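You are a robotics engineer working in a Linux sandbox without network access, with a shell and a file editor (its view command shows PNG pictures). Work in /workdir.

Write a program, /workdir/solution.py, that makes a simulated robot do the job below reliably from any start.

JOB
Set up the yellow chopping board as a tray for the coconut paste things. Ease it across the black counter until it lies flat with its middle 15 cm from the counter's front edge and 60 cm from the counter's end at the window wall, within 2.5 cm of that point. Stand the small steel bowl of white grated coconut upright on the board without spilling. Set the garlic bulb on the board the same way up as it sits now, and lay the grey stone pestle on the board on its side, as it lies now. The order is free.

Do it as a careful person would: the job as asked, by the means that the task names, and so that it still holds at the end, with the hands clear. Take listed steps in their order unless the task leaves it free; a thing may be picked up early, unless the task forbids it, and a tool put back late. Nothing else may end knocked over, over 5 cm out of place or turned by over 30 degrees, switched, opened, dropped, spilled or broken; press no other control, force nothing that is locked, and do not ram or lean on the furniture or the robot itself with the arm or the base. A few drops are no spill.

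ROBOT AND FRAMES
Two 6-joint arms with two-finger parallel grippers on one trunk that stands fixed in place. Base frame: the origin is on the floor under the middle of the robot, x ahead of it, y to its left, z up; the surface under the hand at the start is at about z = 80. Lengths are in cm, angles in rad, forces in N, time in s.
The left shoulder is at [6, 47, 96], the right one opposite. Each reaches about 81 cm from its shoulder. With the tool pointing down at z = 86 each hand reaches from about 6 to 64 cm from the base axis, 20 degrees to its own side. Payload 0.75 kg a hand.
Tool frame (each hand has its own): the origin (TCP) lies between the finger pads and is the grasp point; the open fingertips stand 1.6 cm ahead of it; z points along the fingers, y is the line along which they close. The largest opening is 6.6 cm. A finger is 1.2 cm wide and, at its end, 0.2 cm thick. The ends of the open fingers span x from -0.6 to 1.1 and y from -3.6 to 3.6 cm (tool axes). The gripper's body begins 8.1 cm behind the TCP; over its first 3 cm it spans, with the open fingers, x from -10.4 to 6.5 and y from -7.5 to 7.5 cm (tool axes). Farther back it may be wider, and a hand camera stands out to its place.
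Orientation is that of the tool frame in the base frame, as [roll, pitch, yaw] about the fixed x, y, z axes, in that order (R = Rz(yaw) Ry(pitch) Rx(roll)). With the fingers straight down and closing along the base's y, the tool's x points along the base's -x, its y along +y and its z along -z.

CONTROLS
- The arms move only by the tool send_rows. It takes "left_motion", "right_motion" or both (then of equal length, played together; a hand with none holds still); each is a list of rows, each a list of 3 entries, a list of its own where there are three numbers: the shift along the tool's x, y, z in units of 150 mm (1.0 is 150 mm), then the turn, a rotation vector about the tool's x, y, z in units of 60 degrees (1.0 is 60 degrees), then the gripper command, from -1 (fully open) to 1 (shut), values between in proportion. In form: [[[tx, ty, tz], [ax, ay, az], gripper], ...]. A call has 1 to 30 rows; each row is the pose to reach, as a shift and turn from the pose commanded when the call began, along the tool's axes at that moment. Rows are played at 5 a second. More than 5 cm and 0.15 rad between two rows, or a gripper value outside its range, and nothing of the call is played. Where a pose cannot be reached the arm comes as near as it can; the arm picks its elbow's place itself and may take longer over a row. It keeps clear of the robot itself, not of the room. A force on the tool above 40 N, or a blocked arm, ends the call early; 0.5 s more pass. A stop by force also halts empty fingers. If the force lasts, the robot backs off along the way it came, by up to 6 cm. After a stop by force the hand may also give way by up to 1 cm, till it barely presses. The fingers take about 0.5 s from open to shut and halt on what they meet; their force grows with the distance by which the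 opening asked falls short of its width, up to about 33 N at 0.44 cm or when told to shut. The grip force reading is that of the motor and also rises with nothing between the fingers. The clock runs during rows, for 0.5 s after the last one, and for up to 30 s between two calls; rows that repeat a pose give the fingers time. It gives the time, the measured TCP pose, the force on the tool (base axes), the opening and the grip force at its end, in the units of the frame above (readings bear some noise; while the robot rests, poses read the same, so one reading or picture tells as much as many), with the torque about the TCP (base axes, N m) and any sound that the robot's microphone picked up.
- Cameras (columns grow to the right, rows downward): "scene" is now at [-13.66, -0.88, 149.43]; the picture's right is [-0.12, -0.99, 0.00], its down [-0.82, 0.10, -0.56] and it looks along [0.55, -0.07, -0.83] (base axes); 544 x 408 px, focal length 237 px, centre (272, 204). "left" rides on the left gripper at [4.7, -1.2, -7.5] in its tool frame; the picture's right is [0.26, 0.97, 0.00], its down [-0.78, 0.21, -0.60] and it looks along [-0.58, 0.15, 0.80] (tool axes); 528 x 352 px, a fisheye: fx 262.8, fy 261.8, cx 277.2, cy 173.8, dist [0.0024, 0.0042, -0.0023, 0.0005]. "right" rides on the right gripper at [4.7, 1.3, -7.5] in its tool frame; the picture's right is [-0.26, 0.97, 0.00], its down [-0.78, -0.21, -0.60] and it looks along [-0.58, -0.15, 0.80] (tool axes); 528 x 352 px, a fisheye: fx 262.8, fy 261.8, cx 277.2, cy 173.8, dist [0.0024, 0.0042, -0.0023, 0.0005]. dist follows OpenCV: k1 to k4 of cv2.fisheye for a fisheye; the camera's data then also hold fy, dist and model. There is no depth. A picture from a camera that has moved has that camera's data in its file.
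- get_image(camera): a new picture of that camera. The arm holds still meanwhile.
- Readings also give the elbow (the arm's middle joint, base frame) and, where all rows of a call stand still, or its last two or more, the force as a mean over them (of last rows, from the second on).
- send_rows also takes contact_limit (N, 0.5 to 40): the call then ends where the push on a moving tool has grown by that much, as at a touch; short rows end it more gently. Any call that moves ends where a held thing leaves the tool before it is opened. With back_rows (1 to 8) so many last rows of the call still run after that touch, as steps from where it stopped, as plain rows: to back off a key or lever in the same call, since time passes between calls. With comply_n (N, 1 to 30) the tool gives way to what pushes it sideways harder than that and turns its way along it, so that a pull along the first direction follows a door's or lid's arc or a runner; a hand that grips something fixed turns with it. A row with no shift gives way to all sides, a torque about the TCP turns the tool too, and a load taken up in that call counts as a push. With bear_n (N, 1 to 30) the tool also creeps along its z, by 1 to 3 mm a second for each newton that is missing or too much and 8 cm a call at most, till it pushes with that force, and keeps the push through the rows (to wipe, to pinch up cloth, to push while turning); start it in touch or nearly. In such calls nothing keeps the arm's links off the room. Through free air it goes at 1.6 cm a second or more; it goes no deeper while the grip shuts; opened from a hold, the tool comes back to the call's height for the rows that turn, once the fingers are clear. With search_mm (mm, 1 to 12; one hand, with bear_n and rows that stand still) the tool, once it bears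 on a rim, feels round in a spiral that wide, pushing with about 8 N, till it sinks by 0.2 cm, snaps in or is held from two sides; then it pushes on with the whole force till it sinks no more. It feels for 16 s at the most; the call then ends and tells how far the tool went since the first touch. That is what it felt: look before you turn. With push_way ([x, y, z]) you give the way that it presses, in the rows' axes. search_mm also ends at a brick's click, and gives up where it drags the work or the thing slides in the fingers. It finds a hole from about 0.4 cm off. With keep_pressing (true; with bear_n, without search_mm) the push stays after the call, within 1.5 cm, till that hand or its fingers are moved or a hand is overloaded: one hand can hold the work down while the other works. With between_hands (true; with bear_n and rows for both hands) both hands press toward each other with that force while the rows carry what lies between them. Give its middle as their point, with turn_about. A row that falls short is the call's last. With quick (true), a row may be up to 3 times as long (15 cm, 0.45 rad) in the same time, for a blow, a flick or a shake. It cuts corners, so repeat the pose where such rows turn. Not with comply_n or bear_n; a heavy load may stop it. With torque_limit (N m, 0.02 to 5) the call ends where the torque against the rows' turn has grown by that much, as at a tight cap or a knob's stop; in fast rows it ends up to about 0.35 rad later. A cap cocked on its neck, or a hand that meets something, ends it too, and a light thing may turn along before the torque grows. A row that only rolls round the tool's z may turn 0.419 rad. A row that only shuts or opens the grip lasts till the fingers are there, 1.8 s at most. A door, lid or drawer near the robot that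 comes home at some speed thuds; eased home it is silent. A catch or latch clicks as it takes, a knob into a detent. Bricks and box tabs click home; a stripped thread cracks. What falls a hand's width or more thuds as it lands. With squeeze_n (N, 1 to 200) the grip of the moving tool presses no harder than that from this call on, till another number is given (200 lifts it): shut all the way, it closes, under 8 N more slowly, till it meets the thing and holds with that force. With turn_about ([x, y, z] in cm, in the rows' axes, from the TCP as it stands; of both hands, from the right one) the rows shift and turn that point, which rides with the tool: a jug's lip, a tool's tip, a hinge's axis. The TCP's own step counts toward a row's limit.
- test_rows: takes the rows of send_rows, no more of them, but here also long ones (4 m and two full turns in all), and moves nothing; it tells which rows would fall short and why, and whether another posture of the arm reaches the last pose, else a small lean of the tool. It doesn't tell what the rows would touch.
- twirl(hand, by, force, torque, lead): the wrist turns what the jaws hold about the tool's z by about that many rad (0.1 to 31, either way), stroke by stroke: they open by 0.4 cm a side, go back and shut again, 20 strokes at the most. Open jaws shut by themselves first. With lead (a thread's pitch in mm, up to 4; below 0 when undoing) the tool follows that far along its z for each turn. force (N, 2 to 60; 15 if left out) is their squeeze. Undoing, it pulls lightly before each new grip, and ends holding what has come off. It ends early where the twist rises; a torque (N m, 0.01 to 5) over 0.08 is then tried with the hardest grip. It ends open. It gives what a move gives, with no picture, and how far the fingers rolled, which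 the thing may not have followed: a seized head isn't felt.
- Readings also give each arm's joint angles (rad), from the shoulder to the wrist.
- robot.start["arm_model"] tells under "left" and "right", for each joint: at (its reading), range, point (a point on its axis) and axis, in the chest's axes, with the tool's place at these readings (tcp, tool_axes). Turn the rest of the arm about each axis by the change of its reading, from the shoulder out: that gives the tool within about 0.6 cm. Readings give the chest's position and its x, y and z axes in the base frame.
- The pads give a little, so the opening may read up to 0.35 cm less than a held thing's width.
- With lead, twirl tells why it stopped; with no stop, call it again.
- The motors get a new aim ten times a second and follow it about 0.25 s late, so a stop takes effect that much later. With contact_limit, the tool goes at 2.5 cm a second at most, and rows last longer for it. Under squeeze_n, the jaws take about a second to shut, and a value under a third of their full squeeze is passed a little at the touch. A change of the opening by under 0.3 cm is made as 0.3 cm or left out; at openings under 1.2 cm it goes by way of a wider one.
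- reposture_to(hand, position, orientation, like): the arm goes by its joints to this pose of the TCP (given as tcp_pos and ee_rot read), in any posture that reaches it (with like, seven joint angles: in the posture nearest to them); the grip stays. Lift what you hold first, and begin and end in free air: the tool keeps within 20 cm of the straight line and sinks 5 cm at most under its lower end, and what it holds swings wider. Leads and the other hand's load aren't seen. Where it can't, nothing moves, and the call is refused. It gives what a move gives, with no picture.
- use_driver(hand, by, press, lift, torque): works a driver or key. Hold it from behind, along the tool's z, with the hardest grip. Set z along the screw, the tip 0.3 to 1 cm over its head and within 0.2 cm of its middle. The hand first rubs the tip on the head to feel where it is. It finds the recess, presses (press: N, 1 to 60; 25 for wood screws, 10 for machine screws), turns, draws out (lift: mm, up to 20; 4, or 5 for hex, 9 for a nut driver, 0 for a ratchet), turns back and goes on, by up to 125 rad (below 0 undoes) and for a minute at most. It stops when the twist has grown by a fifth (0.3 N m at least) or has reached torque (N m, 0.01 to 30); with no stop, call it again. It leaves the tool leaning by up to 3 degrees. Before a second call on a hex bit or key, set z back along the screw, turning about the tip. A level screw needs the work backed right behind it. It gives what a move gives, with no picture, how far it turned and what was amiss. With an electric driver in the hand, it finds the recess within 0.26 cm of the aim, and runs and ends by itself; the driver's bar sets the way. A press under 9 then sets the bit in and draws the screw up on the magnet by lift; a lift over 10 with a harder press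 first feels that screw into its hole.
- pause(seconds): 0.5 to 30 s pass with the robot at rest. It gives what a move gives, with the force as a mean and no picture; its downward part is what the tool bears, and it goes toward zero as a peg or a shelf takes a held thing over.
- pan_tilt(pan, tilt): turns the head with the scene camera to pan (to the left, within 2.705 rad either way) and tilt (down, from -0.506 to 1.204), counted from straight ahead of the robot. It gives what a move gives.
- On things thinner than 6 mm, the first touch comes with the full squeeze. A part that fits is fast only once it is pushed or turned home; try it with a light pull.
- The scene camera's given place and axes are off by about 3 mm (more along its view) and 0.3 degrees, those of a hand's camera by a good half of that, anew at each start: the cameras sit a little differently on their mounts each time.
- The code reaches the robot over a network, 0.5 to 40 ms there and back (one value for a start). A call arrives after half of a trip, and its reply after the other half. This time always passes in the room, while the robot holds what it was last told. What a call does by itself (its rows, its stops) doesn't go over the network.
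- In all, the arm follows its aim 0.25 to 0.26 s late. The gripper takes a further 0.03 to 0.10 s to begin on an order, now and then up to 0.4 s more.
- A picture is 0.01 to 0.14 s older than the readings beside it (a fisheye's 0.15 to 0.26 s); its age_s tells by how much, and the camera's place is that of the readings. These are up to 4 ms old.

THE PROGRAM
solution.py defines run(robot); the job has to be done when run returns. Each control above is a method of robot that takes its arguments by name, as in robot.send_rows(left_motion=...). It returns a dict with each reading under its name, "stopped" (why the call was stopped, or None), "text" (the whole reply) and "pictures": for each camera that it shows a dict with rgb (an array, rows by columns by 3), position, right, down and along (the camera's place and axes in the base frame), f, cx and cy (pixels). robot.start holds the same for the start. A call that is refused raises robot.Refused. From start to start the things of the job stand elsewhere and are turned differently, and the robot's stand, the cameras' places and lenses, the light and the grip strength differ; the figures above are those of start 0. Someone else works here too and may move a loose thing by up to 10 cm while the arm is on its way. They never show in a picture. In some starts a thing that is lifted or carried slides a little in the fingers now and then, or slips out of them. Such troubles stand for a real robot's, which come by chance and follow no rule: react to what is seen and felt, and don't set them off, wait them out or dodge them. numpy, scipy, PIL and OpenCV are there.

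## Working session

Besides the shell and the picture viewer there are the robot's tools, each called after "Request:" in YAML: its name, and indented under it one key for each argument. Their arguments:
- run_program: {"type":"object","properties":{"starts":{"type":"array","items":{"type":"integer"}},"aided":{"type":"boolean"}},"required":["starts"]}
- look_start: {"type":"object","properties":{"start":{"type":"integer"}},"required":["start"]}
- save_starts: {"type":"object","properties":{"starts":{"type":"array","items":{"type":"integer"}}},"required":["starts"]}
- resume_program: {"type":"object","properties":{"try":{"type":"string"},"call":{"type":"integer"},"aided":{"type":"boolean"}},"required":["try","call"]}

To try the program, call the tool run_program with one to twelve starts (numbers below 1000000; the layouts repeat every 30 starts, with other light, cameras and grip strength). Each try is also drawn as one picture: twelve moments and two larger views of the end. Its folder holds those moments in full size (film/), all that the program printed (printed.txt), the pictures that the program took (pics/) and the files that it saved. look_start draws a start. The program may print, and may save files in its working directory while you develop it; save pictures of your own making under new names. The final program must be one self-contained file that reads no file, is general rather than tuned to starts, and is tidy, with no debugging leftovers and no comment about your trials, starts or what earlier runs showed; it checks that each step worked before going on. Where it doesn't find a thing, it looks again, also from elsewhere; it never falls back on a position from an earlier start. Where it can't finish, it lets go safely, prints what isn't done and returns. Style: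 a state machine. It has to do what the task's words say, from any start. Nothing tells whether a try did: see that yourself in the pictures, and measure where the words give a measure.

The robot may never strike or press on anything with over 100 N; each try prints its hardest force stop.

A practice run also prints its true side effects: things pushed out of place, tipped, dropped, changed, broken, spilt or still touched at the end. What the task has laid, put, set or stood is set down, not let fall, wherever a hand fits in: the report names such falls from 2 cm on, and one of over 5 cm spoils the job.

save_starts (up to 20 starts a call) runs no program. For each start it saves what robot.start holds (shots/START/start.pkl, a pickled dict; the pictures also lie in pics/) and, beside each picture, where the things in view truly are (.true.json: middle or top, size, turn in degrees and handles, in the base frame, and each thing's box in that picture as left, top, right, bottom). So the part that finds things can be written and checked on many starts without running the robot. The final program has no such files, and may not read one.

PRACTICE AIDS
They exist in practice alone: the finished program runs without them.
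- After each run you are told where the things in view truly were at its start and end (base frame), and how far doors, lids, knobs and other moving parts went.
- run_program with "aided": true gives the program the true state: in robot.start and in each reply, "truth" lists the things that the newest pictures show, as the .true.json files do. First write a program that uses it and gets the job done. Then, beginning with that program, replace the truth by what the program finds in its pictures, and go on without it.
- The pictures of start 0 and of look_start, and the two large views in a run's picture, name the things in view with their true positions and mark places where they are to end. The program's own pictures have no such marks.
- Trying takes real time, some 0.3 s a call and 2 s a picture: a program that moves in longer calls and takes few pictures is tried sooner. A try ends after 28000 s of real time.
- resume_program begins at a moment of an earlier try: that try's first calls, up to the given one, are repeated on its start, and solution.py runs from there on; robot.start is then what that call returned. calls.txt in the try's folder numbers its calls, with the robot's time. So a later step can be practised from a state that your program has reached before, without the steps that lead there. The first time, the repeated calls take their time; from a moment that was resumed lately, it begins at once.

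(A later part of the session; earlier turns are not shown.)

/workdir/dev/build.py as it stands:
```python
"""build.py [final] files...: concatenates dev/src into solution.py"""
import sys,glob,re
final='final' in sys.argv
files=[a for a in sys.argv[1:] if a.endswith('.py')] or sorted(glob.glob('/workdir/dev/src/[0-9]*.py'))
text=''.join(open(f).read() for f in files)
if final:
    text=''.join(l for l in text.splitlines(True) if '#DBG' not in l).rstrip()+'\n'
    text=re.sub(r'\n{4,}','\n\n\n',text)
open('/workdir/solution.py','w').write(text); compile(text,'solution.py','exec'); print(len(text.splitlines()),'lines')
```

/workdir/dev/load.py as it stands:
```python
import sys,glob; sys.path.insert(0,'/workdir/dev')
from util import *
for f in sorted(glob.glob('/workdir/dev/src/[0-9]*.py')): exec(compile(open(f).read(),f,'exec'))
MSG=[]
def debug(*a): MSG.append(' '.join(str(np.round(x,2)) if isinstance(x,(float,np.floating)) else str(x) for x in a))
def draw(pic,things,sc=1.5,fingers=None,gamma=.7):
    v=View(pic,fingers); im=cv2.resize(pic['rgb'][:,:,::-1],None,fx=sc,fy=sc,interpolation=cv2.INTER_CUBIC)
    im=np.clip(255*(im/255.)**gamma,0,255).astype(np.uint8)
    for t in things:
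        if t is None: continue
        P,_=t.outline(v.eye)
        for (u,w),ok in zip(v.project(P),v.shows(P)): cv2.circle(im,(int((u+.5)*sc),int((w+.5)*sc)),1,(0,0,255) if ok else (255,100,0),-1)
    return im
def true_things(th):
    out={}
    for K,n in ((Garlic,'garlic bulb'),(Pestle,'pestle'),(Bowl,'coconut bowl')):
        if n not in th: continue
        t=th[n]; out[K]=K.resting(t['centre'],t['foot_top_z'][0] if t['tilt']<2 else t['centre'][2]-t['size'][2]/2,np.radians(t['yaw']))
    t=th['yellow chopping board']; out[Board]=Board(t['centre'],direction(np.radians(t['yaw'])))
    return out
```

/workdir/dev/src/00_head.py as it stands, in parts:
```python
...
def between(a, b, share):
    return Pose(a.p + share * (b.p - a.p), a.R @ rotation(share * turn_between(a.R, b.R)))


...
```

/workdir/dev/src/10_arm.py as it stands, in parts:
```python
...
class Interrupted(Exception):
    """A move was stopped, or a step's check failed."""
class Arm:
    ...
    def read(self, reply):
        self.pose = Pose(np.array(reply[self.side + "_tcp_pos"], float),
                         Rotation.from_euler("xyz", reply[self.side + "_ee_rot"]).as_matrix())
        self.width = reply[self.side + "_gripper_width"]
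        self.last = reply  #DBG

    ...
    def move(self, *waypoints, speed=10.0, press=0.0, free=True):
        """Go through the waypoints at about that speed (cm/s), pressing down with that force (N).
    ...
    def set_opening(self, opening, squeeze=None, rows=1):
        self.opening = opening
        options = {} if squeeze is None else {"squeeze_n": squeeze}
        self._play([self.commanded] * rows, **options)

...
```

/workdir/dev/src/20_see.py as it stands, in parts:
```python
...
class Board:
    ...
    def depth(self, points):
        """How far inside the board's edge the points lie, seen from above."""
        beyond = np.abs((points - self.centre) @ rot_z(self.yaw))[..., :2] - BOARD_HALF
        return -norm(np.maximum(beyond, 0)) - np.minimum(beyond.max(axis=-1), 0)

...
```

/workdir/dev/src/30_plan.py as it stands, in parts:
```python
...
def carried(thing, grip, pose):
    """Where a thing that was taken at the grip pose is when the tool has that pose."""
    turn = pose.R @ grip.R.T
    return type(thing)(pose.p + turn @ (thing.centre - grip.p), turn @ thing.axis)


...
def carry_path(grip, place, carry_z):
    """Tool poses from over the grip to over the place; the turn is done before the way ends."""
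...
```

```bash
cd /workdir/dev; cat src/20_see.py
```

```text
# ---------------------------------------------------------------- shapes

class Thing:
    """A body of revolution, made of spheres, whose middle is at `centre`.

    `spheres` lists rings as (place along the axis, ring radius, sphere radius). The middle lies
    `height` above what the thing rests on. `foot` and `girth` are radii of its base and its body.
    `slot` is its place on the board, and `widths` is the range that the jaws read as they hold it.
    """

    name = ""
    spheres = slot = widths = ()
    height = foot = girth = half_length = weight = opening = squeeze = 0.0
    grain, doubt, sure = 0.12, 0.7, 1.35

    def __init__(self, centre, axis=UP):
        self.centre, self.axis = np.array(centre, float), unit(np.array(axis, float))
        self.match = self.score = 0.0

    @classmethod
    def resting(cls, place, support, yaw=0.0):
        return cls(at_height(place, support + cls.height))

    @property
    def support(self):
        return self.centre[2] - self.height

    def spine(self):
        """Points along the thing as seen from above."""
        steps = np.linspace(-1, 1, 9) if self.half_length else np.zeros(1)
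        return self.centre + np.outer(steps * self.half_length, self.axis)

    def _around(self, count):
        first = unit(np.cross(self.axis, np.eye(3)[np.argmin(np.abs(self.axis))]))
        angles = np.arange(count)[:, None] * 2 * np.pi / count
        return np.cos(angles) * first + np.sin(angles) * np.cross(self.axis, first)

    def balls(self):
        centres, radii = [], []
        for along, ring, radius in self.spheres:
            points = self.centre + along * self.axis + ring * self._around(12 if ring else 1)
            centres.append(points)
            radii += [radius] * len(points)
        return np.vstack(centres), np.array(radii)

    def outline(self, eye):
        """Points of the outline as seen from the eye, and their outward normals."""
        centres, radii = self.balls()
        rays = unit(centres - eye)
        side = unit(np.cross(rays, self.axis + 1e-6))
        angles = np.arange(20)[:, None, None] * np.pi / 10
        normals = np.cos(angles) * side + np.sin(angles) * np.cross(side, rays)
        slope = (radii / norm(centres - eye))[:, None]
        normals = normals * np.sqrt(1 - slope ** 2) - rays * slope
        points = (centres + radii[:, None] * normals).reshape(-1, 3)
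        free = ~covered(points, eye, centres, radii - 0.015)
        return points[free], normals.reshape(-1, 3)[free]

    def filling(self):
        """Points well inside the thing."""
        centres, radii = self.balls()
        return centres[radii > 0.8]


class Garlic(Thing):
    name = "garlic bulb"
    spheres = ((-0.15, 0.88, 1.33), (0.25, 0.0, 1.35), (1.45, 0.0, 0.5), (1.9, 0.0, 0.36),
               (2.3, 0.0, 0.32))
    height, foot, girth = 1.5, 2.0, 2.25
    slot, widths = (6.0, 0.5), (3.3, 5.0)
    weight, opening, squeeze = 0.4, FULL_OPENING, 12.0
    sure = 1.6

    def grips(self, arm):
        """Ways to take the thing, as (cost, tool pose): here across the bulb's widest part."""
        for turn, lean in itertools.product((0, -0.3, 0.3, -0.6, 0.6), np.arange(0.4, 0.9, 0.07)):
            tool = leaning(arm.bearing(self.centre) + turn, lean)
            yield abs(turn) + lean, Pose(self.centre + 0.6 * UP, tool)


class Pestle(Thing):
    """Its axis points from the thin end to the thick one."""

    name = "pestle"
    spheres = [(s, 0.0, np.interp(s, [-6.25, -2.0, 0.3, 5.2, 6.15], [1.27, 1.22, 1.26, 1.86, 1.35]))
               for s in np.r_[np.linspace(-6.25, 5.2, 14), 6.15]]
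    height, foot, girth, half_length = 1.65, 1.6, 1.9, 5.9
    slot, widths = (0.0, 9.0), (2.0, 4.2)
    weight, opening, squeeze = 3.0, 6.0, 200.0
    grain, doubt = 0.2, 1.6

    @classmethod
    def resting(cls, place, support, yaw=0.0):
        return cls(at_height(place, support + cls.height), direction(yaw) + 0.05 * UP)

    def grips(self, arm):
        """Across the pestle, where it balances."""
        for flip, lean in itertools.product((0, np.pi), (0.0, 0.15, 0.3, 0.45)):
            tool = leaning(heading(self.axis) + flip, lean)
            yield abs(lean - 0.15), Pose(self.centre + 1.0 * self.axis + 0.45 * UP, tool)


class Bowl(Thing):
    """Its middle is that of its rim, and the rim is its outline."""

    name = "coconut bowl"
    spheres = ((-1.2, 4.0, 1.5), (-2.0, 0.0, 2.1))
    height, foot, girth = 4.2, 4.6, 5.55
    slot, widths = (-2.5, -8.0), (0.08, 1.6)
    weight, opening, squeeze = 1.0, 3.6, 20.0

    def grips(self, arm):
        """By the wall, with one finger inside the rim."""
        for turn, spin in itertools.product((0, -0.4, 0.4, -0.8, 0.8), (-np.pi / 2, np.pi / 2)):
            towards = arm.bearing(self.centre) + turn
            tool = leaning(towards, 0.14, spin)
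            place = self.centre - 5.3 * direction(towards) + 0.5 * tool[:, 2]
            yield abs(turn) + 0.3 * (spin > 0), Pose(place, tool)

    def outline(self, eye):
        spokes = self._around(60)
        points = self.centre + self.girth * spokes
        normals = unit(np.cross(np.cross(self.axis, spokes), points - eye))
        return points, normals * np.sign(np.sum(normals * spokes, axis=1))[:, None]

    def filling(self):
        return self.centre + np.vstack([radius * self._around(12) for radius in (1.5, 3.0, 4.5)])


class Board:
    name = "chopping board"
    grain = 0.12

    def __init__(self, centre, axis):
        self.centre, self.axis = at_height(centre, BOARD_Z), unit(at_height(axis, 0.0))
        self.match = 0.0

    @property
    def yaw(self):
        return wrap(heading(self.axis), np.pi)

    def place(self, xy):
        return self.centre + rot_z(self.yaw) @ at_height(xy, 0.0)

    def depth(self, points):
        """How far inside the board's edge the points lie, seen from above."""
        beyond = np.abs((points - self.centre) @ rot_z(self.yaw))[..., :2] - BOARD_HALF
        return -norm(np.maximum(beyond, 0)) - np.minimum(beyond.max(axis=-1), 0)

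    def outline(self, eye):
        points, normals = [], []
        for i, sign in itertools.product((0, 1), (-1, 1)):
            out, along = sign * rot_z(self.yaw)[:, i], rot_z(self.yaw)[:, 1 - i]
            steps = np.arange(1.5 - BOARD_HALF[1 - i], BOARD_HALF[1 - i] - 1.4)
            edge = self.centre + BOARD_HALF[i] * out + np.outer(steps, along)
            if (eye - edge[0]) @ out > 0:
                edge[:, 2] = COUNTER_Z
            across = unit(np.cross(along, edge - eye))
            points.append(edge)
            normals.append(across * np.sign(across @ out)[:, None])
        return np.vstack(points), np.vstack(normals)

    def filling(self):
        return np.array([self.place(BOARD_HALF * [i, j])
                         for i, j in itertools.product(np.linspace(-0.85, 0.85, 7), repeat=2)])


def covered(points, eye, centres, radii):
    """Whether each point's line of sight passes through one of the spheres."""
    along = unit(points - eye) @ (centres - eye).T
    return np.any((norm(centres - eye) ** 2 - along ** 2 < radii ** 2) & (along > 0), axis=-1)


def finger_balls(pose, opening):
    """Spheres that fill the two fingers."""
    along, radii = np.array([[1.25, 0.6, -0.2, -1.2, -2.4, -3.8, -5.4, -7.0],
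                             [0.35, 0.5, 0.7, 1.0, 1.4, 1.8, 2.0, 2.0]])
    local = [np.c_[np.full(8, 0.2), sign * (opening / 2 + radii - 0.1), along] for sign in (-1, 1)]
    return pose.p + np.vstack(local) @ pose.R.T, np.tile(radii, 2)


# ---------------------------------------------------------------- pictures

WALL_GLARE = 0.4     # how far the bright wall seems to reach over the dark counter


class View:
    """A picture with its camera. `pale` shows white and grey things, `yellow` the board."""

    def __init__(self, picture, fingers=None):
        self.eye = np.array(picture["position"], float)
        self.axes = np.array([picture["right"], picture["down"], picture["along"]], float)
        self.focal = np.array([picture["f"], picture.get("fy", picture["f"])])
        self.middle = np.array([picture["cx"], picture["cy"]]) - 0.5
        self.distortion = picture["dist"] if picture.get("model") == "fisheye" else None
        self.fingers = fingers
        rgb = np.asarray(picture["rgb"], np.float32)
        red, green, blue = np.moveaxis(rgb, 2, 0)
        high, low = rgb.max(axis=2), rgb.min(axis=2)
        self.grey = rgb.mean(axis=2)
        self.pale = np.maximum(low - 0.7 * np.maximum(0.72 * high - low, 0), 0)
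        self.yellow = np.maximum(np.minimum(red, green) - blue - 2 * np.maximum(
            0.78 * red - green, 0) - 2 * np.maximum(green - red - 10, 0), 0)

    def project(self, points):
        local = (points - self.eye) @ self.axes.T
        if self.distortion is None:
            scale = 1 / np.maximum(local[..., 2], 1e-3)
        else:
            radius = np.maximum(norm(local[..., :2]), 1e-6)
            angle = np.arctan2(radius, local[..., 2])
            scale = angle * np.polyval(np.r_[self.distortion[::-1], 1.0], angle ** 2) / radius
        return self.middle + self.focal * local[..., :2] * scale[..., None]

    def sample(self, image, points):
        uv = self.project(points)
        return ndimage.map_coordinates(image, [uv[..., 1], uv[..., 0]], order=1, mode="nearest")

    def shows(self, points):
        uv = self.project(points)
        inside = np.all((uv > 3) & (uv < np.array(self.grey.shape[::-1]) - 4), axis=-1)
        if self.fingers is not None:
            inside &= ~covered(points, self.eye, *self.fingers) & (norm(uv - self.middle) < 265)
        return inside

    def smoothed(self, image, size, place):
        """The image blurred over that many cm at the place."""
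        return cv2.GaussianBlur(image, (0, 0), max(size * self.focal[0] / norm(place - self.eye), 0.3))


def plane_grid(xs, ys, z):
    x, y = np.meshgrid(xs, ys, indexing="ij")
    return np.stack([x, y, np.full_like(x, z)], axis=-1)


def find_edges(view, image, points, normals, reach):
    """Along each normal, the distance to the sharpest fall in the image, and its relative size."""
    step, half = 0.06, 4
    count = int(reach / step) + half
    offsets = np.arange(-count, count + 1) * step
    profiles = view.sample(image, points[:, None] + offsets[:, None] * normals[:, None])
    means = ndimage.uniform_filter1d(profiles, 2 * half - 1, axis=1, mode="nearest")
    inner, outer, offsets = means[:, :-2 * half], means[:, 2 * half:], offsets[half:-half]
    fall = (inner - outer) / np.sqrt(inner + outer + 20) * np.exp(-0.3 * (offsets / reach) ** 2)
    best = np.argmax(fall, axis=1)
    rows = np.arange(len(points))
    return offsets[best], ((inner - outer) / (inner + outer + 20))[rows, best]


def visible_outline(view, thing):
    points, normals = thing.outline(view.eye)
    shown = view.shows(points + 0.2 * normals)
    return points[shown], normals[shown]


def best_shift(view, image, thing, radius):
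    """The shift across the line of sight that lays the thing's outline best on the image's edges."""
    points, normals = thing.outline(view.eye)
    ray = unit(thing.centre - view.eye)
    side = unit(np.cross(ray, UP + 1e-3))
    steps = np.arange(-radius, radius + 0.01, 0.3)
    shifts = np.array([a * side + b * np.cross(ray, side) for a in steps for b in steps])
    moved = points + shifts[:, None]
    inner, outer = (view.sample(image, moved + step * normals) for step in (-0.45, 0.45))
    shown = view.shows(moved)
    contrast = np.clip((inner - outer) / (inner + outer + 20) / 0.3, -1, 1)
    score = np.sum(contrast * shown, axis=1) / (shown.sum(axis=1) + 0.2 * len(points))
    return shifts[np.argmax(score - 0.1 * (norm(shifts) / radius) ** 2)]


def fit_outline(view, image, thing, shift_spread, turn_spread, search=0.0,
                reaches=(1.0, 0.6, 0.4, 0.3, 0.3)):
    """Move the thing onto its outline in the image and rate the match from 0 to 1.

    The spreads tell how far it may be expected to shift along, and turn about, x, y and z.
    """
    image = view.smoothed(image, thing.grain, thing.centre)
    prior = np.diag(1 / np.r_[shift_spread, turn_spread])
    gone = np.zeros(6)
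    if search:
        gone[:3] = best_shift(view, view.smoothed(image, 0.2, thing.centre), thing, search)
        thing.centre = thing.centre + gone[:3]
    thing.match = 0.0
    for reach in reaches:
        points, normals = visible_outline(view, thing)
        if len(points) < 10:
            return thing
        offsets, contrast = find_edges(view, image, points, normals, reach)
        rows = np.c_[normals, np.cross(points - thing.centre, normals)]
        trust = np.clip(contrast / 0.12, 0, 1) * np.sqrt(40 / len(points)) / 0.15
        change = np.zeros(6)
        for scale in (reach, 0.4 * reach, 0.15, 0.12):
            weights = trust / np.sqrt(1 + ((offsets - rows @ change) / scale) ** 2)
            change = np.linalg.lstsq(np.vstack([rows * weights[:, None], prior]),
                                     np.r_[offsets * weights, -prior @ gone], rcond=None)[0]
        gone += change
        thing.centre, thing.axis = thing.centre + change[:3], rotation(change[3:]) @ thing.axis
    points, normals = visible_outline(view, thing)
    filling = thing.filling()
    filling = filling[view.shows(filling)]
    if len(points) >= 10 and len(filling):
        offsets, contrast = find_edges(view, image, points, normals, 0.7)
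        outside = np.median(view.sample(image, points + 0.8 * normals))
        inside = view.sample(image, filling)
        on_edge = np.clip(contrast / 0.12, 0, 1) * np.exp(-(offsets / 0.4) ** 4)
        thing.match = np.mean(on_edge) * np.mean(np.clip((inside / (outside + 5) - 1) / 0.4, 0, 1))
    return thing


def find_goal(view):
    """The place for the board's middle, from the counter's front edge and its end, or None."""
    step = 0.1
    xs, ys = np.arange(10.0, 48.0, step), np.arange(-50.0, 45.0, 1.0)
    image = np.log(view.grey + 10)

    def falls(yaw):
        strip = view.sample(image, plane_grid(xs, ys, COUNTER_Z) @ rot_z(yaw).T)
        return np.median(ndimage.gaussian_filter1d(strip, 3.0, axis=0, order=1), axis=1) / step

    yaw = max(np.radians(np.arange(-8, 8.1, 0.5)), key=lambda a: np.sum(falls(a) ** 2))
    fall = falls(yaw)
    peaks = np.flatnonzero((fall == ndimage.maximum_filter1d(fall, 15)) & (fall > 0.13))
    if not len(peaks):
        return None
    front = xs[peaks[-1]]
    ys = np.arange(-95.0, -35.0, step)
    strip = view.sample(view.grey, plane_grid(front + np.arange(2.0, 18.0, 0.5), ys, COUNTER_Z)
                        @ rot_z(yaw).T)
    rise = -np.median(ndimage.gaussian_filter1d(strip, 3.0, axis=1, order=1), axis=0) / step
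    if rise.max() < 40:
        return None
    debug('edges', front, ys[np.argmax(rise)], np.degrees(yaw), fall[peaks[-1]], fall[peaks[-1] + 12:].max(), rise.max())  #DBG
    end = ys[np.argmax(rise)] - WALL_GLARE
    return rot_z(yaw) @ [front + GOAL_FROM_FRONT, end + GOAL_FROM_END, BOARD_Z]


def find_board(view, area):
    grid = plane_grid(*area, BOARD_Z)
    yellow = view.sample(view.yellow, grid)
    mask = ndimage.binary_opening(yellow > max(0.5 * np.percentile(yellow, 98), 40), iterations=2)
    labels, count = ndimage.label(mask)
    if not count:
        return None
    sizes = np.bincount(labels.ravel())[1:]
    points = grid[np.isin(labels, 1 + np.flatnonzero(sizes > 0.1 * sizes.max()))]
    centre, sides, degrees = cv2.minAreaRect(points[:, :2].astype(np.float32))
    yaw = np.radians(degrees + (90 if sides[0] > sides[1] else 0))
    return refit_board(view, Board(centre, direction(yaw)))


def refit_board(view, board):
    fit_outline(view, view.yellow, board, [3, 3, 1e-3], [1e-4, 1e-4, 0.2],
                reaches=(2.5, 1.5, 1.0, 0.6, 0.5))
    return board if board.match > 0.3 else None


def find_thing(view, kind, area, board, known):
    """Search the counter for a thing of this kind, apart from those that are known already."""
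    grid = plane_grid(*area, COUNTER_Z + kind.height + 0.4)
    cell = area[0][1] - area[0][0]
    pale = view.sample(view.pale, grid)
    dark = np.median(pale)
    image = np.maximum(view.pale, dark)
    lit = np.clip((pale / dark - 1.25) / (2.0 if kind is Garlic else 0.9), 0, 1).astype(np.float32)
    for other in known:
        centres, radii = other.balls()
        lit[covered(grid.reshape(-1, 3), view.eye, centres, radii + 0.5).reshape(lit.shape)] = 0
    span = np.arange(-32, 33) * cell
    yaws = np.radians(np.arange(0, 180, 10)) if kind.half_length else [0.0]
    scores = []
    for yaw in yaws:
        local = np.abs(plane_grid(span, span, 0.0) @ rot_z(yaw))
        away = np.hypot(np.maximum(local[..., 0] - kind.half_length, 0), local[..., 1]) - kind.girth
        inside, around = away < -0.4, (away > 0.5) & (away < 1.7)
        kernel = inside / inside.sum() - around / around.sum()
        scores.append(cv2.filter2D(lit, -1, kernel.astype(np.float32)))
    score, best_yaw = np.max(scores, axis=0), np.argmax(scores, axis=0)
    peaks = np.argwhere((score == ndimage.maximum_filter(score, 13)) & (score > 0.25))
    found = []
    for i, j in sorted(peaks, key=lambda ij: -score[tuple(ij)])[:4]:
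        support = BOARD_Z if board and board.depth(grid[i, j]) > 0 else COUNTER_Z
        ray = grid[i, j] - view.eye
        place = view.eye + ray * (support + kind.height - view.eye[2]) / ray[2]
        for flip in (0.0, np.pi) if kind.half_length else (0.0,):
            thing = kind.resting(place, support, yaws[best_yaw[i, j]] + flip)
            fit_outline(view, image, thing, [2, 2, 1e-3], [1e-4, 1e-4, 0.2])
            thing.score = thing.match + score[i, j]
            found.append(thing)
    debug('cand', kind.name, [(t.centre[:2].round(1).tolist(), round(float(t.match), 2), round(float(t.score - t.match), 2)) for t in found])  #DBG
    return max((thing for thing in found if thing.match > 0.4 and thing.score > kind.sure - 0.35),
               key=lambda thing: thing.score, default=None)
```

```bash
cd /workdir/dev; cat src/30_plan.py
```

```text
# ---------------------------------------------------------------- planning

CARRY_Z = BOARD_Z + 1.2
CARRY_OVER_Z = BOARD_Z + 5.4
CLUTTER_Z = COUNTER_Z + 2.4
STAND_OFF = 7.0
BODY = np.array([[x, y, -9.6] for x in np.linspace(-9.0, 5.0, 6) for y in np.linspace(-6, 6, 5)])

Plan = namedtuple("Plan", "cost arm grip place slot carry_z", defaults=(None, None, None))


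def cheapest(plans):
    return min((plan for plan in plans if plan.cost < np.inf), key=lambda p: p.cost, default=None)


def gap(a, b):
    """The least distance between two sets of spheres."""
    return np.min(norm(a[0][:, None] - b[0]) - a[1][:, None] - b[1])


def hand_balls(pose, opening):
    centres, radii = finger_balls(pose, opening)
    return np.vstack([centres, pose.p + BODY @ pose.R.T]), np.r_[radii, np.full(len(BODY), 1.6)]


def shortfall(value, wanted):
    return max(wanted - value, 0.0) ** 2


def strain(arm, pose, easy_stretch=53.0):
    """The cost of a pose: it grows towards full stretch, a straight wrist and the joints' ends."""
    stretch = arm.stretch(pose)
    roll, pitch, spin = np.abs(arm.joints(pose)[3:])
    if not 17 < stretch < 59.6 or pitch > 1.8 or spin > 2.1:
        return np.inf
    return (0.12 * shortfall(easy_stretch, stretch) + 30 * shortfall(pitch, 0.35)
            + 2 * shortfall(1.7, spin) + 3 * shortfall(0.8, roll))


def crowding(pose, opening, obstacles):
    """The cost of coming near the obstacles, and of bringing the hand's body near the counter."""
    hand = hand_balls(pose, opening)
    room = min([gap(hand, balls) for balls in obstacles], default=np.inf)
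    under = np.min((hand[0][:, 2] - hand[1])[-len(BODY):]) - CLUTTER_Z
    if room < 0 or under < -0.6:
        return np.inf
    return 2 * shortfall(room, 1.5) + 2 * shortfall(under, 1.0)


def carried(thing, grip, pose):
    """Where a thing that was taken at the grip pose is when the tool has that pose."""
    turn = pose.R @ grip.R.T
    return type(thing)(pose.p + turn @ (thing.centre - grip.p), turn @ thing.axis)


def above_board(grip, opening, board):
    """The grip, raised as far as the fingertips need where they are over the board."""
    centres, radii = finger_balls(grip, opening)
    lowest = np.min((centres[:, 2] - radii)[board.depth(centres) > -radii], initial=np.inf)
    return shifted(grip, max(BOARD_Z + 0.1 - lowest, 0.0) * UP)


def free_slots(thing, board, others):
    """Ways for the thing to rest on the board, as (cost, thing), the best first."""
    yaws = np.radians([0, -12, 12, -25, 25, -50, 50, 90]) if thing.half_length else [0.0]
    obstacles, slots = [other.balls() for other in others], []
    for x, y, yaw in itertools.product(np.arange(-8, 8.1), np.arange(-12, 12.1), yaws):
        laid = thing.resting(board.place([x, y]), BOARD_Z, board.yaw + yaw)
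        margin = board.depth(laid.spine()).min() - thing.foot
        if margin > 0.7:
            cost = 0.25 * norm(np.subtract([x, y], thing.slot)) + abs(yaw)
            slots.append((cost + shortfall(margin, 2.2), laid))
    roomy = []
    for cost, laid in sorted(slots, key=lambda slot: slot[0])[:400]:
        room = min([gap(laid.balls(), balls) for balls in obstacles], default=np.inf)
        if room > 0.7:
            roomy.append((cost + shortfall(room, 2.5), laid))
    return sorted(roomy, key=lambda slot: slot[0])[:14]


def carry_path(grip, place, carry_z):
    """Tool poses from over the grip to over the place; the turn is done before the way ends."""
    rise = (carry_z - BOARD_Z) * UP
    start = Pose(at_height(grip.p, place.p[2]) + rise, grip.R)
    end = shifted(place, rise)
    return [Pose(between(start, end, share).p, between(start, end, min(share / 0.75, 1)).R)
            for share in np.linspace(0, 1, 9)]


def plan_placing(arm, thing, grip, slots, others):
    """The best way to set down a thing that is held at the grip pose, or None."""
    obstacles, options = [other.balls() for other in others], []
    for slot_cost, laid in slots:
        if thing.half_length:
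            turns = wrap(heading(laid.axis) - heading(thing.axis) + np.array([0, np.pi]))
        else:
            turns = arm.bearing(laid.centre) - arm.bearing(thing.centre) + np.arange(-2, 3) * 0.3
        for turn in turns:
            place = Pose(laid.centre + rot_z(turn) @ (grip.p - thing.centre), rot_z(turn) @ grip.R)
            cost = slot_cost + 0.4 * abs(turn) + strain(arm, place)
            if cost < np.inf:
                options.append((cost + crowding(place, thing.opening, obstacles), place, laid))
    plans = []
    for cost, place, laid in sorted(options, key=lambda option: option[0])[:4]:
        for extra, carry_z in ((0.0, CARRY_Z), (4.0, CARRY_OVER_Z)):
            path = carry_path(grip, place, carry_z)
            moving = [balls for pose in path for balls in (
                carried(thing, grip, pose).balls(), hand_balls(pose, thing.widths[1]))]
            if all(gap(a, b) > 0.4 for a in moving for b in obstacles) or extra:
                total = cost + extra + max(strain(arm, pose) for pose in path) / 2
                plans.append(Plan(total, arm, grip, place, laid, carry_z))
                break
    return cheapest(plans)


def plan_transfer(arms, thing, board, others):
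    """The best way to take the thing and set it on the board, or None."""
    obstacles, options = [other.balls() for other in others], []
    for arm in arms:
        for cost, grip in thing.grips(arm):
            grip = above_board(grip, thing.opening, board)
            cost += strain(arm, grip) + strain(arm, backed_off(grip, STAND_OFF)) / 2
            options.append((cost + crowding(grip, thing.opening, obstacles), arm, grip))
    slots, best = free_slots(thing, board, others), None
    for cost, arm, grip in sorted(options, key=lambda option: option[0]):
        if cost >= (best.cost if best else np.inf):
            break
        plan = plan_placing(arm, thing, grip, slots, others)
        if plan and (best is None or cost + plan.cost < best.cost):
            best = plan._replace(cost=cost + plan.cost)
    return best


def plan_slide(arms, board, goal, things):
    """The best way to touch the board near its middle with shut fingertips, or None."""
    obstacles = [thing.balls() for thing in things]
    staying = [thing.balls() for thing in things if not on_board(thing, board)]
    spots, plans = itertools.product(np.arange(-6, 6.1, 1.5), repeat=2), []
    for arm, spot, lean in itertools.product(arms, spots, (0.3, 0.45, 0.6, 0.72)):
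        tool = leaning(arm.bearing((board.centre + goal) / 2), lean)
        touch = Pose(board.place(spot) - tool @ [1.0, 0.0, 1.6], tool)
        end = shifted(touch, goal - board.centre)
        cost = norm(np.array(spot)) + lean + strain(arm, touch, 50) + strain(arm, end, 50)
        cost += crowding(touch, 0.0, obstacles) + crowding(end, 0.0, staying)
        plans.append(Plan(cost, arm, touch))
    return cheapest(plans)


def in_the_way(thing, board, goal):
    """Whether the board would push the thing, or come too near it to take it, as it slides."""
    room = 3.0 if isinstance(thing, Garlic) else 1.2
    return any(Board(between_point, board.axis).depth(thing.spine()).max() > -thing.foot - room
               for between_point in np.linspace(board.centre, goal, 12))


def on_board(thing, board):
    return board.depth(thing.spine()).min() > thing.foot


def support_under(thing, board):
    return BOARD_Z if board.depth(thing.centre) > 0 else COUNTER_Z


def follow(thing, grip, seen):
    """The grip, moved along with the thing to where it is seen, but kept near its height."""
    turn = rot_z(wrap(heading(seen.axis) - heading(thing.axis)) if thing.half_length else 0.0)
    place = seen.centre + turn @ (grip.p - thing.centre)
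    return Pose(at_height(place, np.clip(place[2], grip.p[2] - 0.2, grip.p[2] + 0.4)), turn @ grip.R)
```

```bash
cd /workdir/dev; cat src/40_job.py src/90_debug.py
```

```text
# ---------------------------------------------------------------- the job

KINDS = (Garlic, Bowl, Pestle)
HEAD_POSES = ((-0.1, 0.85), (-0.45, 0.8), (0.35, 0.95))
TRAVEL_Z = 94.0
BOARD_AIM = 1.0
BOARD_PRESS = 10.5
BOARD_LAG = 0.9
MAX_TRIES = 7
MAX_MISHAPS = 25


class Job:
    """The state machine. Each state does one step, checks it and returns the next state.

    survey -> choose -> touch_board -> slide_board -> survey
                     -> approach -> take -> carry -> set_down -> survey
                     -> finish
    A step that fails leads to recover, and from there back to carry or survey.
    """

    def __init__(self, robot):
        self.robot = robot
        self.arms = [Arm(robot, "left"), Arm(robot, "right")]
        self.head = None
        self.goal = self.board = None
        self.things = {}
        self.tries = Counter()
        self.mishaps = 0
        self.arm = self.thing = None     # the arm at work and the thing that it is after
        self.grip = None                 # the tool pose that goes with the thing's place
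        self.plan = None

    def run(self):
        state = self.survey
        while state:
            debug('STATE', state.__name__)  #DBG
            try:
                state = state()
            except (Interrupted, self.robot.Refused) as mishap:
                print(f"{state.__name__}: {mishap}")
                debug('TROUBLE', state.__name__, mishap)  #DBG
                self.mishaps += 1
                state = self.recover if self.mishaps < MAX_MISHAPS + 3 else self.finish

    # -- states

    def survey(self):
        """Find the goal, the board and the three things, with the arms out of the way."""
        for arm in self.arms:
            if arm.pose.p[2] < TRAVEL_Z:
                arm.move(Pose(at_height(arm.pose.p, TRAVEL_Z), arm.pose.R), speed=8.0, free=False)
            arm.go_to_rest()
        self.board, self.things, self.arm, self.thing = None, {}, None, None
        for view in self.views():
            if self.goal is None:
                self.goal = find_goal(view)
                debug('goal', self.goal)  #DBG
            if self.goal is None:
                continue
            self.board = self.board or find_board(view, self.area(-20))
            for kind in (Bowl, Pestle, Garlic):
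                others = [thing for other, thing in self.things.items() if other is not kind]
                thing = find_thing(view, kind, self.area(-15.5), self.board, others)
                if thing and (kind not in self.things or thing.score > self.things[kind].score):
                    self.things[kind] = thing
            debug('survey', self.board and (self.board.centre[:2], round(np.degrees(self.board.yaw), 1)), [(t.name[:4], t.centre[:2], round(float(t.score), 2)) for t in self.things.values()])  #DBG
            if self.board and sum(t.score > t.sure for t in self.things.values()) == len(KINDS):
                break
        return self.choose if self.board and self.mishaps < MAX_MISHAPS else self.finish

    def choose(self):
        """Pick the next step. What lies in the board's way goes onto it before it slides."""
        steps = waiting = [self.things[kind] for kind in KINDS
                           if kind in self.things and not on_board(self.things[kind], self.board)]
        if norm(self.goal - self.board.centre) > BOARD_AIM:
            blocking = [thing for thing in waiting if in_the_way(thing, self.board, self.goal)]
            steps = blocking + [self.board] + [thing for thing in waiting if thing not in blocking]
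        for step in steps:
            if self.tries[type(step)] >= MAX_TRIES:
                continue
            self.thing = None if step is self.board else step
            if self.thing:
                self.plan = plan_transfer(self.arms, step, self.board, self.others())
                debug('plan', step.name, self.plan and (self.plan.arm.side, self.plan.cost, self.plan.slot.centre - self.board.centre, self.plan.carry_z))  #DBG
            else:
                self.plan = plan_slide(self.arms, self.board, self.goal, self.others())
            if self.plan:
                self.arm, self.grip = self.plan.arm, self.plan.grip
                self.tries[type(step)] += 1
                return self.approach if self.thing else self.touch_board
        return self.finish

    def touch_board(self):
        """Put the shut fingertips on the board."""
        arm, touch = self.arm, self.grip
        arm.opening = 0.0
        arm.move(Pose(at_height(touch.p, TRAVEL_Z), touch.R), shifted(touch, 5.5 * UP), speed=12.0)
        if self.scene_changed():
            raise Interrupted("something has been moved")
        arm.move(shifted(touch, 1.2 * UP), speed=5.0)
        self.lower(touch)
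        return self.slide_board

    def slide_board(self):
        """Press on the board and draw it along until the head sees it at the goal."""
        arm = self.arm
        arm.move(arm.pose, press=BOARD_PRESS, free=False)
        target = shifted(arm.pose, BOARD_LAG * unit(self.goal - self.board.centre))
        for _ in range(4):
            start, shift = arm.pose, self.goal - self.board.centre
            if norm(shift) < 0.6:
                break
            target = shifted(target, shift)
            arm.move(target, speed=3.0, press=BOARD_PRESS, free=False)
            expected = Board(self.board.centre + arm.pose.p - start.p, self.board.axis)
            board = refit_board(self.look(), expected)
            debug('board', board and (board.centre, np.degrees(board.yaw), board.match))  #DBG
            if board is None or board.depth(arm.pose.p) < 3.0:
                raise Interrupted("the board does not follow the fingers")
            self.board = board
        arm.relax()
        arm.move(shifted(arm.pose, 3.0 * UP), speed=3.0, free=False)
        return self.survey

    def approach(self):
        """Bring the open hand to the thing, and aim anew with the hand's camera as it nears."""
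        arm, hover = self.arm, backed_off(self.grip, STAND_OFF)
        arm.opening = self.thing.opening
        arm.move(Pose(at_height(hover.p, TRAVEL_Z), hover.R), hover, speed=12.0)
        planned = expected = self.thing
        for distance, search in ((3.8, 3.0), (0.0, 1.5), (0.0, 1.2)):
            seen = self.inspect(expected, search)
            if seen is None:
                raise Interrupted(f"the {self.thing.name} is not where it was")
            self.thing, expected = seen, seen if expected is planned else expected
            arm.settle(backed_off(follow(planned, self.plan.grip, seen), distance))
        return self.take

    def take(self):
        """Shut the hand on the thing and lift it."""
        arm, thing = self.arm, self.thing
        arm.set_opening(0.0, thing.squeeze, rows=3)
        debug('gripped', arm.width)  #DBG
        if not self.holding():
            raise Interrupted(f"the {thing.name} is not between the fingers")
        seen = self.inspect(thing, 1.5) or thing
        self.thing = thing.resting(seen.centre, support_under(thing, self.board), heading(seen.axis))
        self.grip, arm.load = arm.pose, thing.weight
        lifted = shifted(arm.pose, (self.plan.carry_z - self.thing.support) * UP)
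        arm.move(lifted, speed=2.5, free=False)
        return self.carry

    def carry(self):
        """Carry the thing low, to just over its place on the board."""
        self.check_hold()
        self.scene_changed()
        slots = free_slots(self.thing, self.board, self.others())
        plan = plan_placing(self.arm, self.thing, self.grip, slots, self.others())
        if plan is None:
            raise Interrupted(f"there is no place for the {self.thing.name}")
        self.plan = plan
        inject(self, plan)  #DBG
        self.arm.move(*carry_path(plan.grip, plan.place, plan.carry_z), speed=4.0)
        self.check_hold()
        if self.scene_changed():
            raise Interrupted("something has been moved")
        return self.set_down

    def set_down(self):
        """Lower the thing until the board bears it, let go and draw the hand back."""
        arm = self.arm
        drop = at_height(self.plan.slot.centre - self.thing.centre, BOARD_Z - self.thing.support)
        place = shifted(self.grip, drop)
        if norm(arm.pose.p - place.p - UP) > 0.6:
            arm.move(shifted(place, UP), speed=3.0)
        self.lower(place)
        self.inspect(self.plan.slot, 1.5)  #DBG
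        self.release()
        self.inspect(self.plan.slot, 2.0)  #DBG
        return self.survey

    def recover(self):
        """Carry on with what is still held, or else put it down, let go and draw the hand back."""
        if self.holding():
            if self.mishaps % 4 and self.mishaps < MAX_MISHAPS:
                return self.carry
            thing = carried(self.thing, self.grip, self.arm.pose)
            with suppress(Interrupted):
                self.lower(shifted(self.arm.pose, (BOARD_Z - thing.support) * UP))
        if self.arm and self.arm.pose.p[2] < TRAVEL_Z:
            self.release()
        return self.survey

    def finish(self):
        """Tell what is not done."""
        undone = [f"the {kind.name} is not on the board" for kind in KINDS
                  if not (self.board and kind in self.things
                          and on_board(self.things[kind], self.board))]
        if self.board is None or norm(self.goal - self.board.centre) > 2.0:
            undone.insert(0, "the board is not at its place")
        print("Not done: " + "; ".join(undone) if undone else "The tray is set.")
        return None

    # -- parts of steps

    def others(self):
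        return [thing for kind, thing in self.things.items() if kind is not type(self.thing)]

    def holding(self):
        if not (self.arm and self.thing) or self.arm.opening > 0:
            return False
        return self.thing.widths[0] < self.arm.width < self.thing.widths[1]

    def check_hold(self):
        """Make sure that the thing has come along with the hand, and see how it sits now."""
        if not self.holding():
            raise Interrupted(f"the {self.thing.name} has slipped out")
        expected = carried(self.thing, self.grip, self.arm.pose)
        seen = self.inspect(expected, 1.8) or expected
        self.thing = seen if norm(seen.centre - expected.centre) > seen.doubt else expected
        self.grip = self.arm.pose

    def lower(self, pose):
        """Go down to about this pose, until the hand stays behind its aim."""
        for depth in np.arange(0.55, 3.0, 0.45):
            self.arm.move(shifted(pose, -depth * UP), speed=2.0, free=False)
            debug('lower', depth, 'lag', self.arm.pose.p[2] - pose.p[2] + depth)  #DBG
            if self.arm.pose.p[2] > pose.p[2] - depth + 0.3:
                return
        raise Interrupted("nothing bears the hand")

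    def release(self):
        arm = self.arm
        arm.load = 0.0
        arm.relax()
        if self.thing:
            arm.set_opening(self.thing.opening, rows=2)
        arm.move(backed_off(arm.pose, 6.0), speed=5.0, free=False)

    # -- looking

    def area(self, nearest):
        """The part of the counter that is searched, from that far behind the goal on."""
        return self.goal[0] + np.arange(nearest, 32, 0.3), self.goal[1] + np.arange(-57, 66, 0.3)

    def look(self, head=HEAD_POSES[0]):
        if head != self.head:
            self.robot.pan_tilt(pan=head[0], tilt=head[1])
            self.head = head
        reply = self.robot.get_image(camera="scene")
        debug_picture(reply, 'scene', 'scene', self.arm)  #DBG
        return View(reply["pictures"]["scene"])

    def look_from(self, arm):
        reply = self.robot.get_image(camera=arm.side)
        debug_picture(reply, arm.side, self.thing.name if self.thing else '', arm)  #DBG
        return View(reply["pictures"][arm.side], finger_balls(arm.pose, arm.width))

    def views(self):
        """Ever new views of the counter: from the head, and then from each hand."""
        for head in HEAD_POSES:
            yield self.look(head)
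        for arm in self.arms:
            inward = -np.sign(arm.shoulder[1])
            arm.move(Pose(arm.shoulder + [28.0, 22.0 * inward, 9.0], leaning(0.3 * inward, 0.0)))
            view = self.look_from(arm)
            arm.go_to_rest()
            yield view

    def inspect(self, expected, search):
        """The thing as the hand's camera shows it near where it is expected, or None."""
        view = self.look_from(self.arm)
        LOG[-1]['expected'] = (expected.centre.copy(), expected.axis.copy())  #DBG
        seen = type(expected)(expected.centre, expected.axis)
        fit_outline(view, view.pale, seen, [2.0, 2.0, 0.6], [0.1, 0.1, 0.2], search)
        debug('inspect', seen.name, seen.centre, 'd', seen.centre - expected.centre, 'ax', seen.axis, 'm', seen.match, 'local', (seen.centre - self.arm.pose.p) @ self.arm.pose.R)  #DBG
        return seen if seen.match > 0.5 else None

    def scene_changed(self):
        """Look past the arm; note and tell whether the board or another thing has been moved."""
        view, changed = self.look(), False
        board = refit_board(view, Board(self.board.centre, self.board.axis))
        if board is None or board.match < 0.5:
            board = max(board, find_board(view, self.area(-20)), key=lambda b: b.match if b else 0)
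        debug('board', board and (board.centre, np.degrees(board.yaw), board.match))  #DBG
        if board and norm(board.place(BOARD_HALF) - self.board.place(BOARD_HALF)) > 1.3:
            self.board, changed = board, True
        for old in self.others():
            known = [thing for thing in (self.thing, *self.others()) if thing and thing is not old]
            new = find_thing(view, type(old), self.area(-15.5), self.board, known)
            if new and new.score > new.sure and norm(new.centre - old.centre) > 2.5:
                self.things[type(old)], changed = new, True
                debug('BOARD thing moved', new.name, new.centre, old.centre, new.score)  #DBG
        return changed


def run(robot):
    try:  #DBG
        Job(robot).run()  #DBG
    finally:  #DBG
        debug_save()  #DBG
    return  #DBG
    Job(robot).run()
import pickle  #DBG
np.set_printoptions(precision=2, suppress=True, linewidth=220)  #DBG
LOG = []; TRUTH = {}; NOTES = []  #DBG
def debug(*a):  #DBG
    NOTES.append(' '.join(str(np.round(x, 2)) if isinstance(x, (float, np.floating)) else str(x) for x in a))  #DBG
    open('notes.txt', 'a').write(NOTES[-1] + '\n')  #DBG
def debug_reply(reply, side, arm=None):  #DBG
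    if reply['stopped']: debug('STOPPED', reply['stopped'][:70], arm.pose.p, arm.width, reply['time']); debug_picture(arm.robot.get_image(camera=side), side, 'stop', arm)  #DBG
    extra = [l for l in reply['text'].split('\n') if not l.startswith(('left', 'right', 'time', 'chest', 'head', 'stopped'))]  #DBG
    if extra: debug('TEXT', extra)  #DBG
def debug_picture(reply, camera, tag, arm=None, **more):  #DBG
    seen = {t['name']: t for t in reply.get('truth') or []}  #DBG
    TRUTH.update(seen)  #DBG
    LOG.append(dict(camera=camera, tag=tag, pic=reply['pictures'][camera], truth=dict(TRUTH), seen=list(seen), pose=arm and tuple(arm.pose), width=arm and arm.width, **more))  #DBG
    s = ' '.join(f"{n.split()[0][:4]}{seen[n]['centre']}y{seen[n]['yaw']:.0f}t{seen[n]['tilt']}" for n in ('yellow chopping board', 'garlic bulb', 'pestle', 'coconut bowl') if n in seen)  #DBG
    debug('PIC', len(LOG) - 1, camera, tag, s)  #DBG
def debug_save():  #DBG
    pickle.dump(LOG, open('log.pkl', 'wb'))  #DBG
def inject(job, plan): pass  #DBG
```

```bash
cd /workdir/dev; cat summ.py; cat vlog.py; ls ../runs | tail -15; ls ../runs/012_* | head -30
```

```text
"""summ.py runprefix...: one block per run"""
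exec(open('/workdir/dev/load.py').read())
import pickle,re
NM={'garlic bulb':'g','coconut bowl':'b','pestle':'p'}
for run in sys.argv[1:]:
  for d in sorted(glob.glob(f'/workdir/runs/{run}*'),key=lambda d:(d.split('/')[-1][:3],int(d.split('start')[-1]))):
    notes=open(d+'/notes.txt').read().split('\n'); s=int(d.split('start')[-1])
    seq=''; 
    for l in notes:
        if l.startswith('plan'): seq+=l[5].upper() if 'None' not in l else '!'+l[5]
        if l=='STATE touch_board': seq+='S'
    F=max([norm(np.array(eval(m))) for l in notes for m in re.findall(r' F (\[.*?\])',l)] or [0])
    ms={k:[float(re.search(r' m ([\d.]+)',l).group(1)) for l in notes if l.startswith('inspect '+k)] for k in NM}
    line=f"{d.split('/')[-1]} {seq} Fmax{F:.0f} minm "+' '.join(f"{NM[k]}{min(v):.2f}" for k,v in ms.items() if v)
    L=pickle.load(open(d+'/log.pkl','rb')); th=L[-1]['truth']
    if th:
        g=np.array(truth(s%30)['counter front strip']['top'])+[2,-45,0] if s%30<20 else np.array(th['counter front strip']['top'])+[2,-45,0]
        b=th['yellow chopping board']; B=Board(b['centre'],direction(np.radians(b['yaw'])))
        line+=f" | board {(B.centre-g)[:2].round(1)} y{b['yaw']:.0f}"
        for k in NM: line+=f" {NM[k]}{((np.array(th[k]['centre'])-B.centre)@rot_z(B.yaw))[:2].round(1)}t{th[k]['tilt']}/{max(e['truth'][k]['tilt'] for e in L if k in e['truth'])}"
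    print(line.replace('  ',' ').replace('[ ','['))
    for l in notes:
        if l.startswith(('TROUBLE','STOPPED','TEXT','BOARD')): print('    ',l[:170])
"""vlog.py run scale ncol idx...: pictures of a log with the refit outline"""
exec(open('/workdir/dev/load.py').read())
import pickle
run=sorted(glob.glob(f'/workdir/runs/{sys.argv[1]}*'))[0]
L=pickle.load(open(run+'/log.pkl','rb')); ims=[]
NAMES={k.name:k for k in KINDS}
for i in map(int,sys.argv[4:]):
    e=L[i]; things=[]; f=None
    if e['camera']!='scene' and e.get('expected'):
        f=finger_balls(Pose(*e['pose']),e['width']); v=View(e['pic'],f); t=NAMES[e['tag']](*e['expected'])
        fit_outline(v,v.pale,t,[2,2,.6],[.1,.1,.2],2.0); things=[t]; print(i,t.centre,t.axis,round(t.match,2))
    im=draw(e['pic'],things,float(sys.argv[2]),f); cv2.putText(im,str(i),(5,18),0,.6,(0,0,255),2); ims.append(im)
H=max(i.shape[0] for i in ims); W=max(i.shape[1] for i in ims)
cv2.imwrite('/workdir/dev/a.png',grid([np.pad(i,((0,H-i.shape[0]),(0,W-i.shape[1]),(0,0))) for i in ims],int(sys.argv[3])))
011_start4
011_start5
011_start7
011_start8
011_start9
012_start30
012_start31
012_start32
012_start33
012_start36
012_start41
012_start42
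012_start44
012_start45
012_start48
../runs/012_start30:
calls.txt
film
film.png
log.pkl
notes.txt
pics
printed.txt
solution.py

../runs/012_start31:
calls.txt
film
film.png
log.pkl
notes.txt
pics
printed.txt
solution.py

../runs/012_start32:
calls.txt
film
film.png
log.pkl
notes.txt
pics
printed.txt
solution.py
```

```bash
cd /workdir/dev; python - <<'E'
s=open('src/90_debug.py').read()
s=s.replace('def inject(job, plan): pass  #DBG\n','''MODE = 'edge'; DONE = set()  #DBG
def inject(job, plan):  #DBG
    if not MODE or job.thing.name in DONE: return  #DBG
    DONE.add(job.thing.name)  #DBG
    path = carry_path(plan.grip, plan.place, plan.carry_z)  #DBG
    fine = [between(a, b, s) for a, b in zip(path, path[1:]) for s in np.arange(0, 1, 0.1)]  #DBG
    want = {'garlic bulb': -0.3, 'coconut bowl': 0.0, 'pestle': 0.0}[job.thing.name]  #DBG
    i = int(np.argmin([abs(job.board.depth(carried(job.thing, job.grip, p).centre) - want) for p in fine]))  #DBG
    job.arm.move(*fine[:i + 1:10], fine[i], speed=4.0)  #DBG
    job.arm.set_opening(job.thing.opening, rows=3)  #DBG
    job.arm.load = 0.0  #DBG
    raise Interrupted('INJECTED drop')  #DBG
''')
open('src/90_debug.py','w').write(s)
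E
python build.py
```

```text
1150 lines
```

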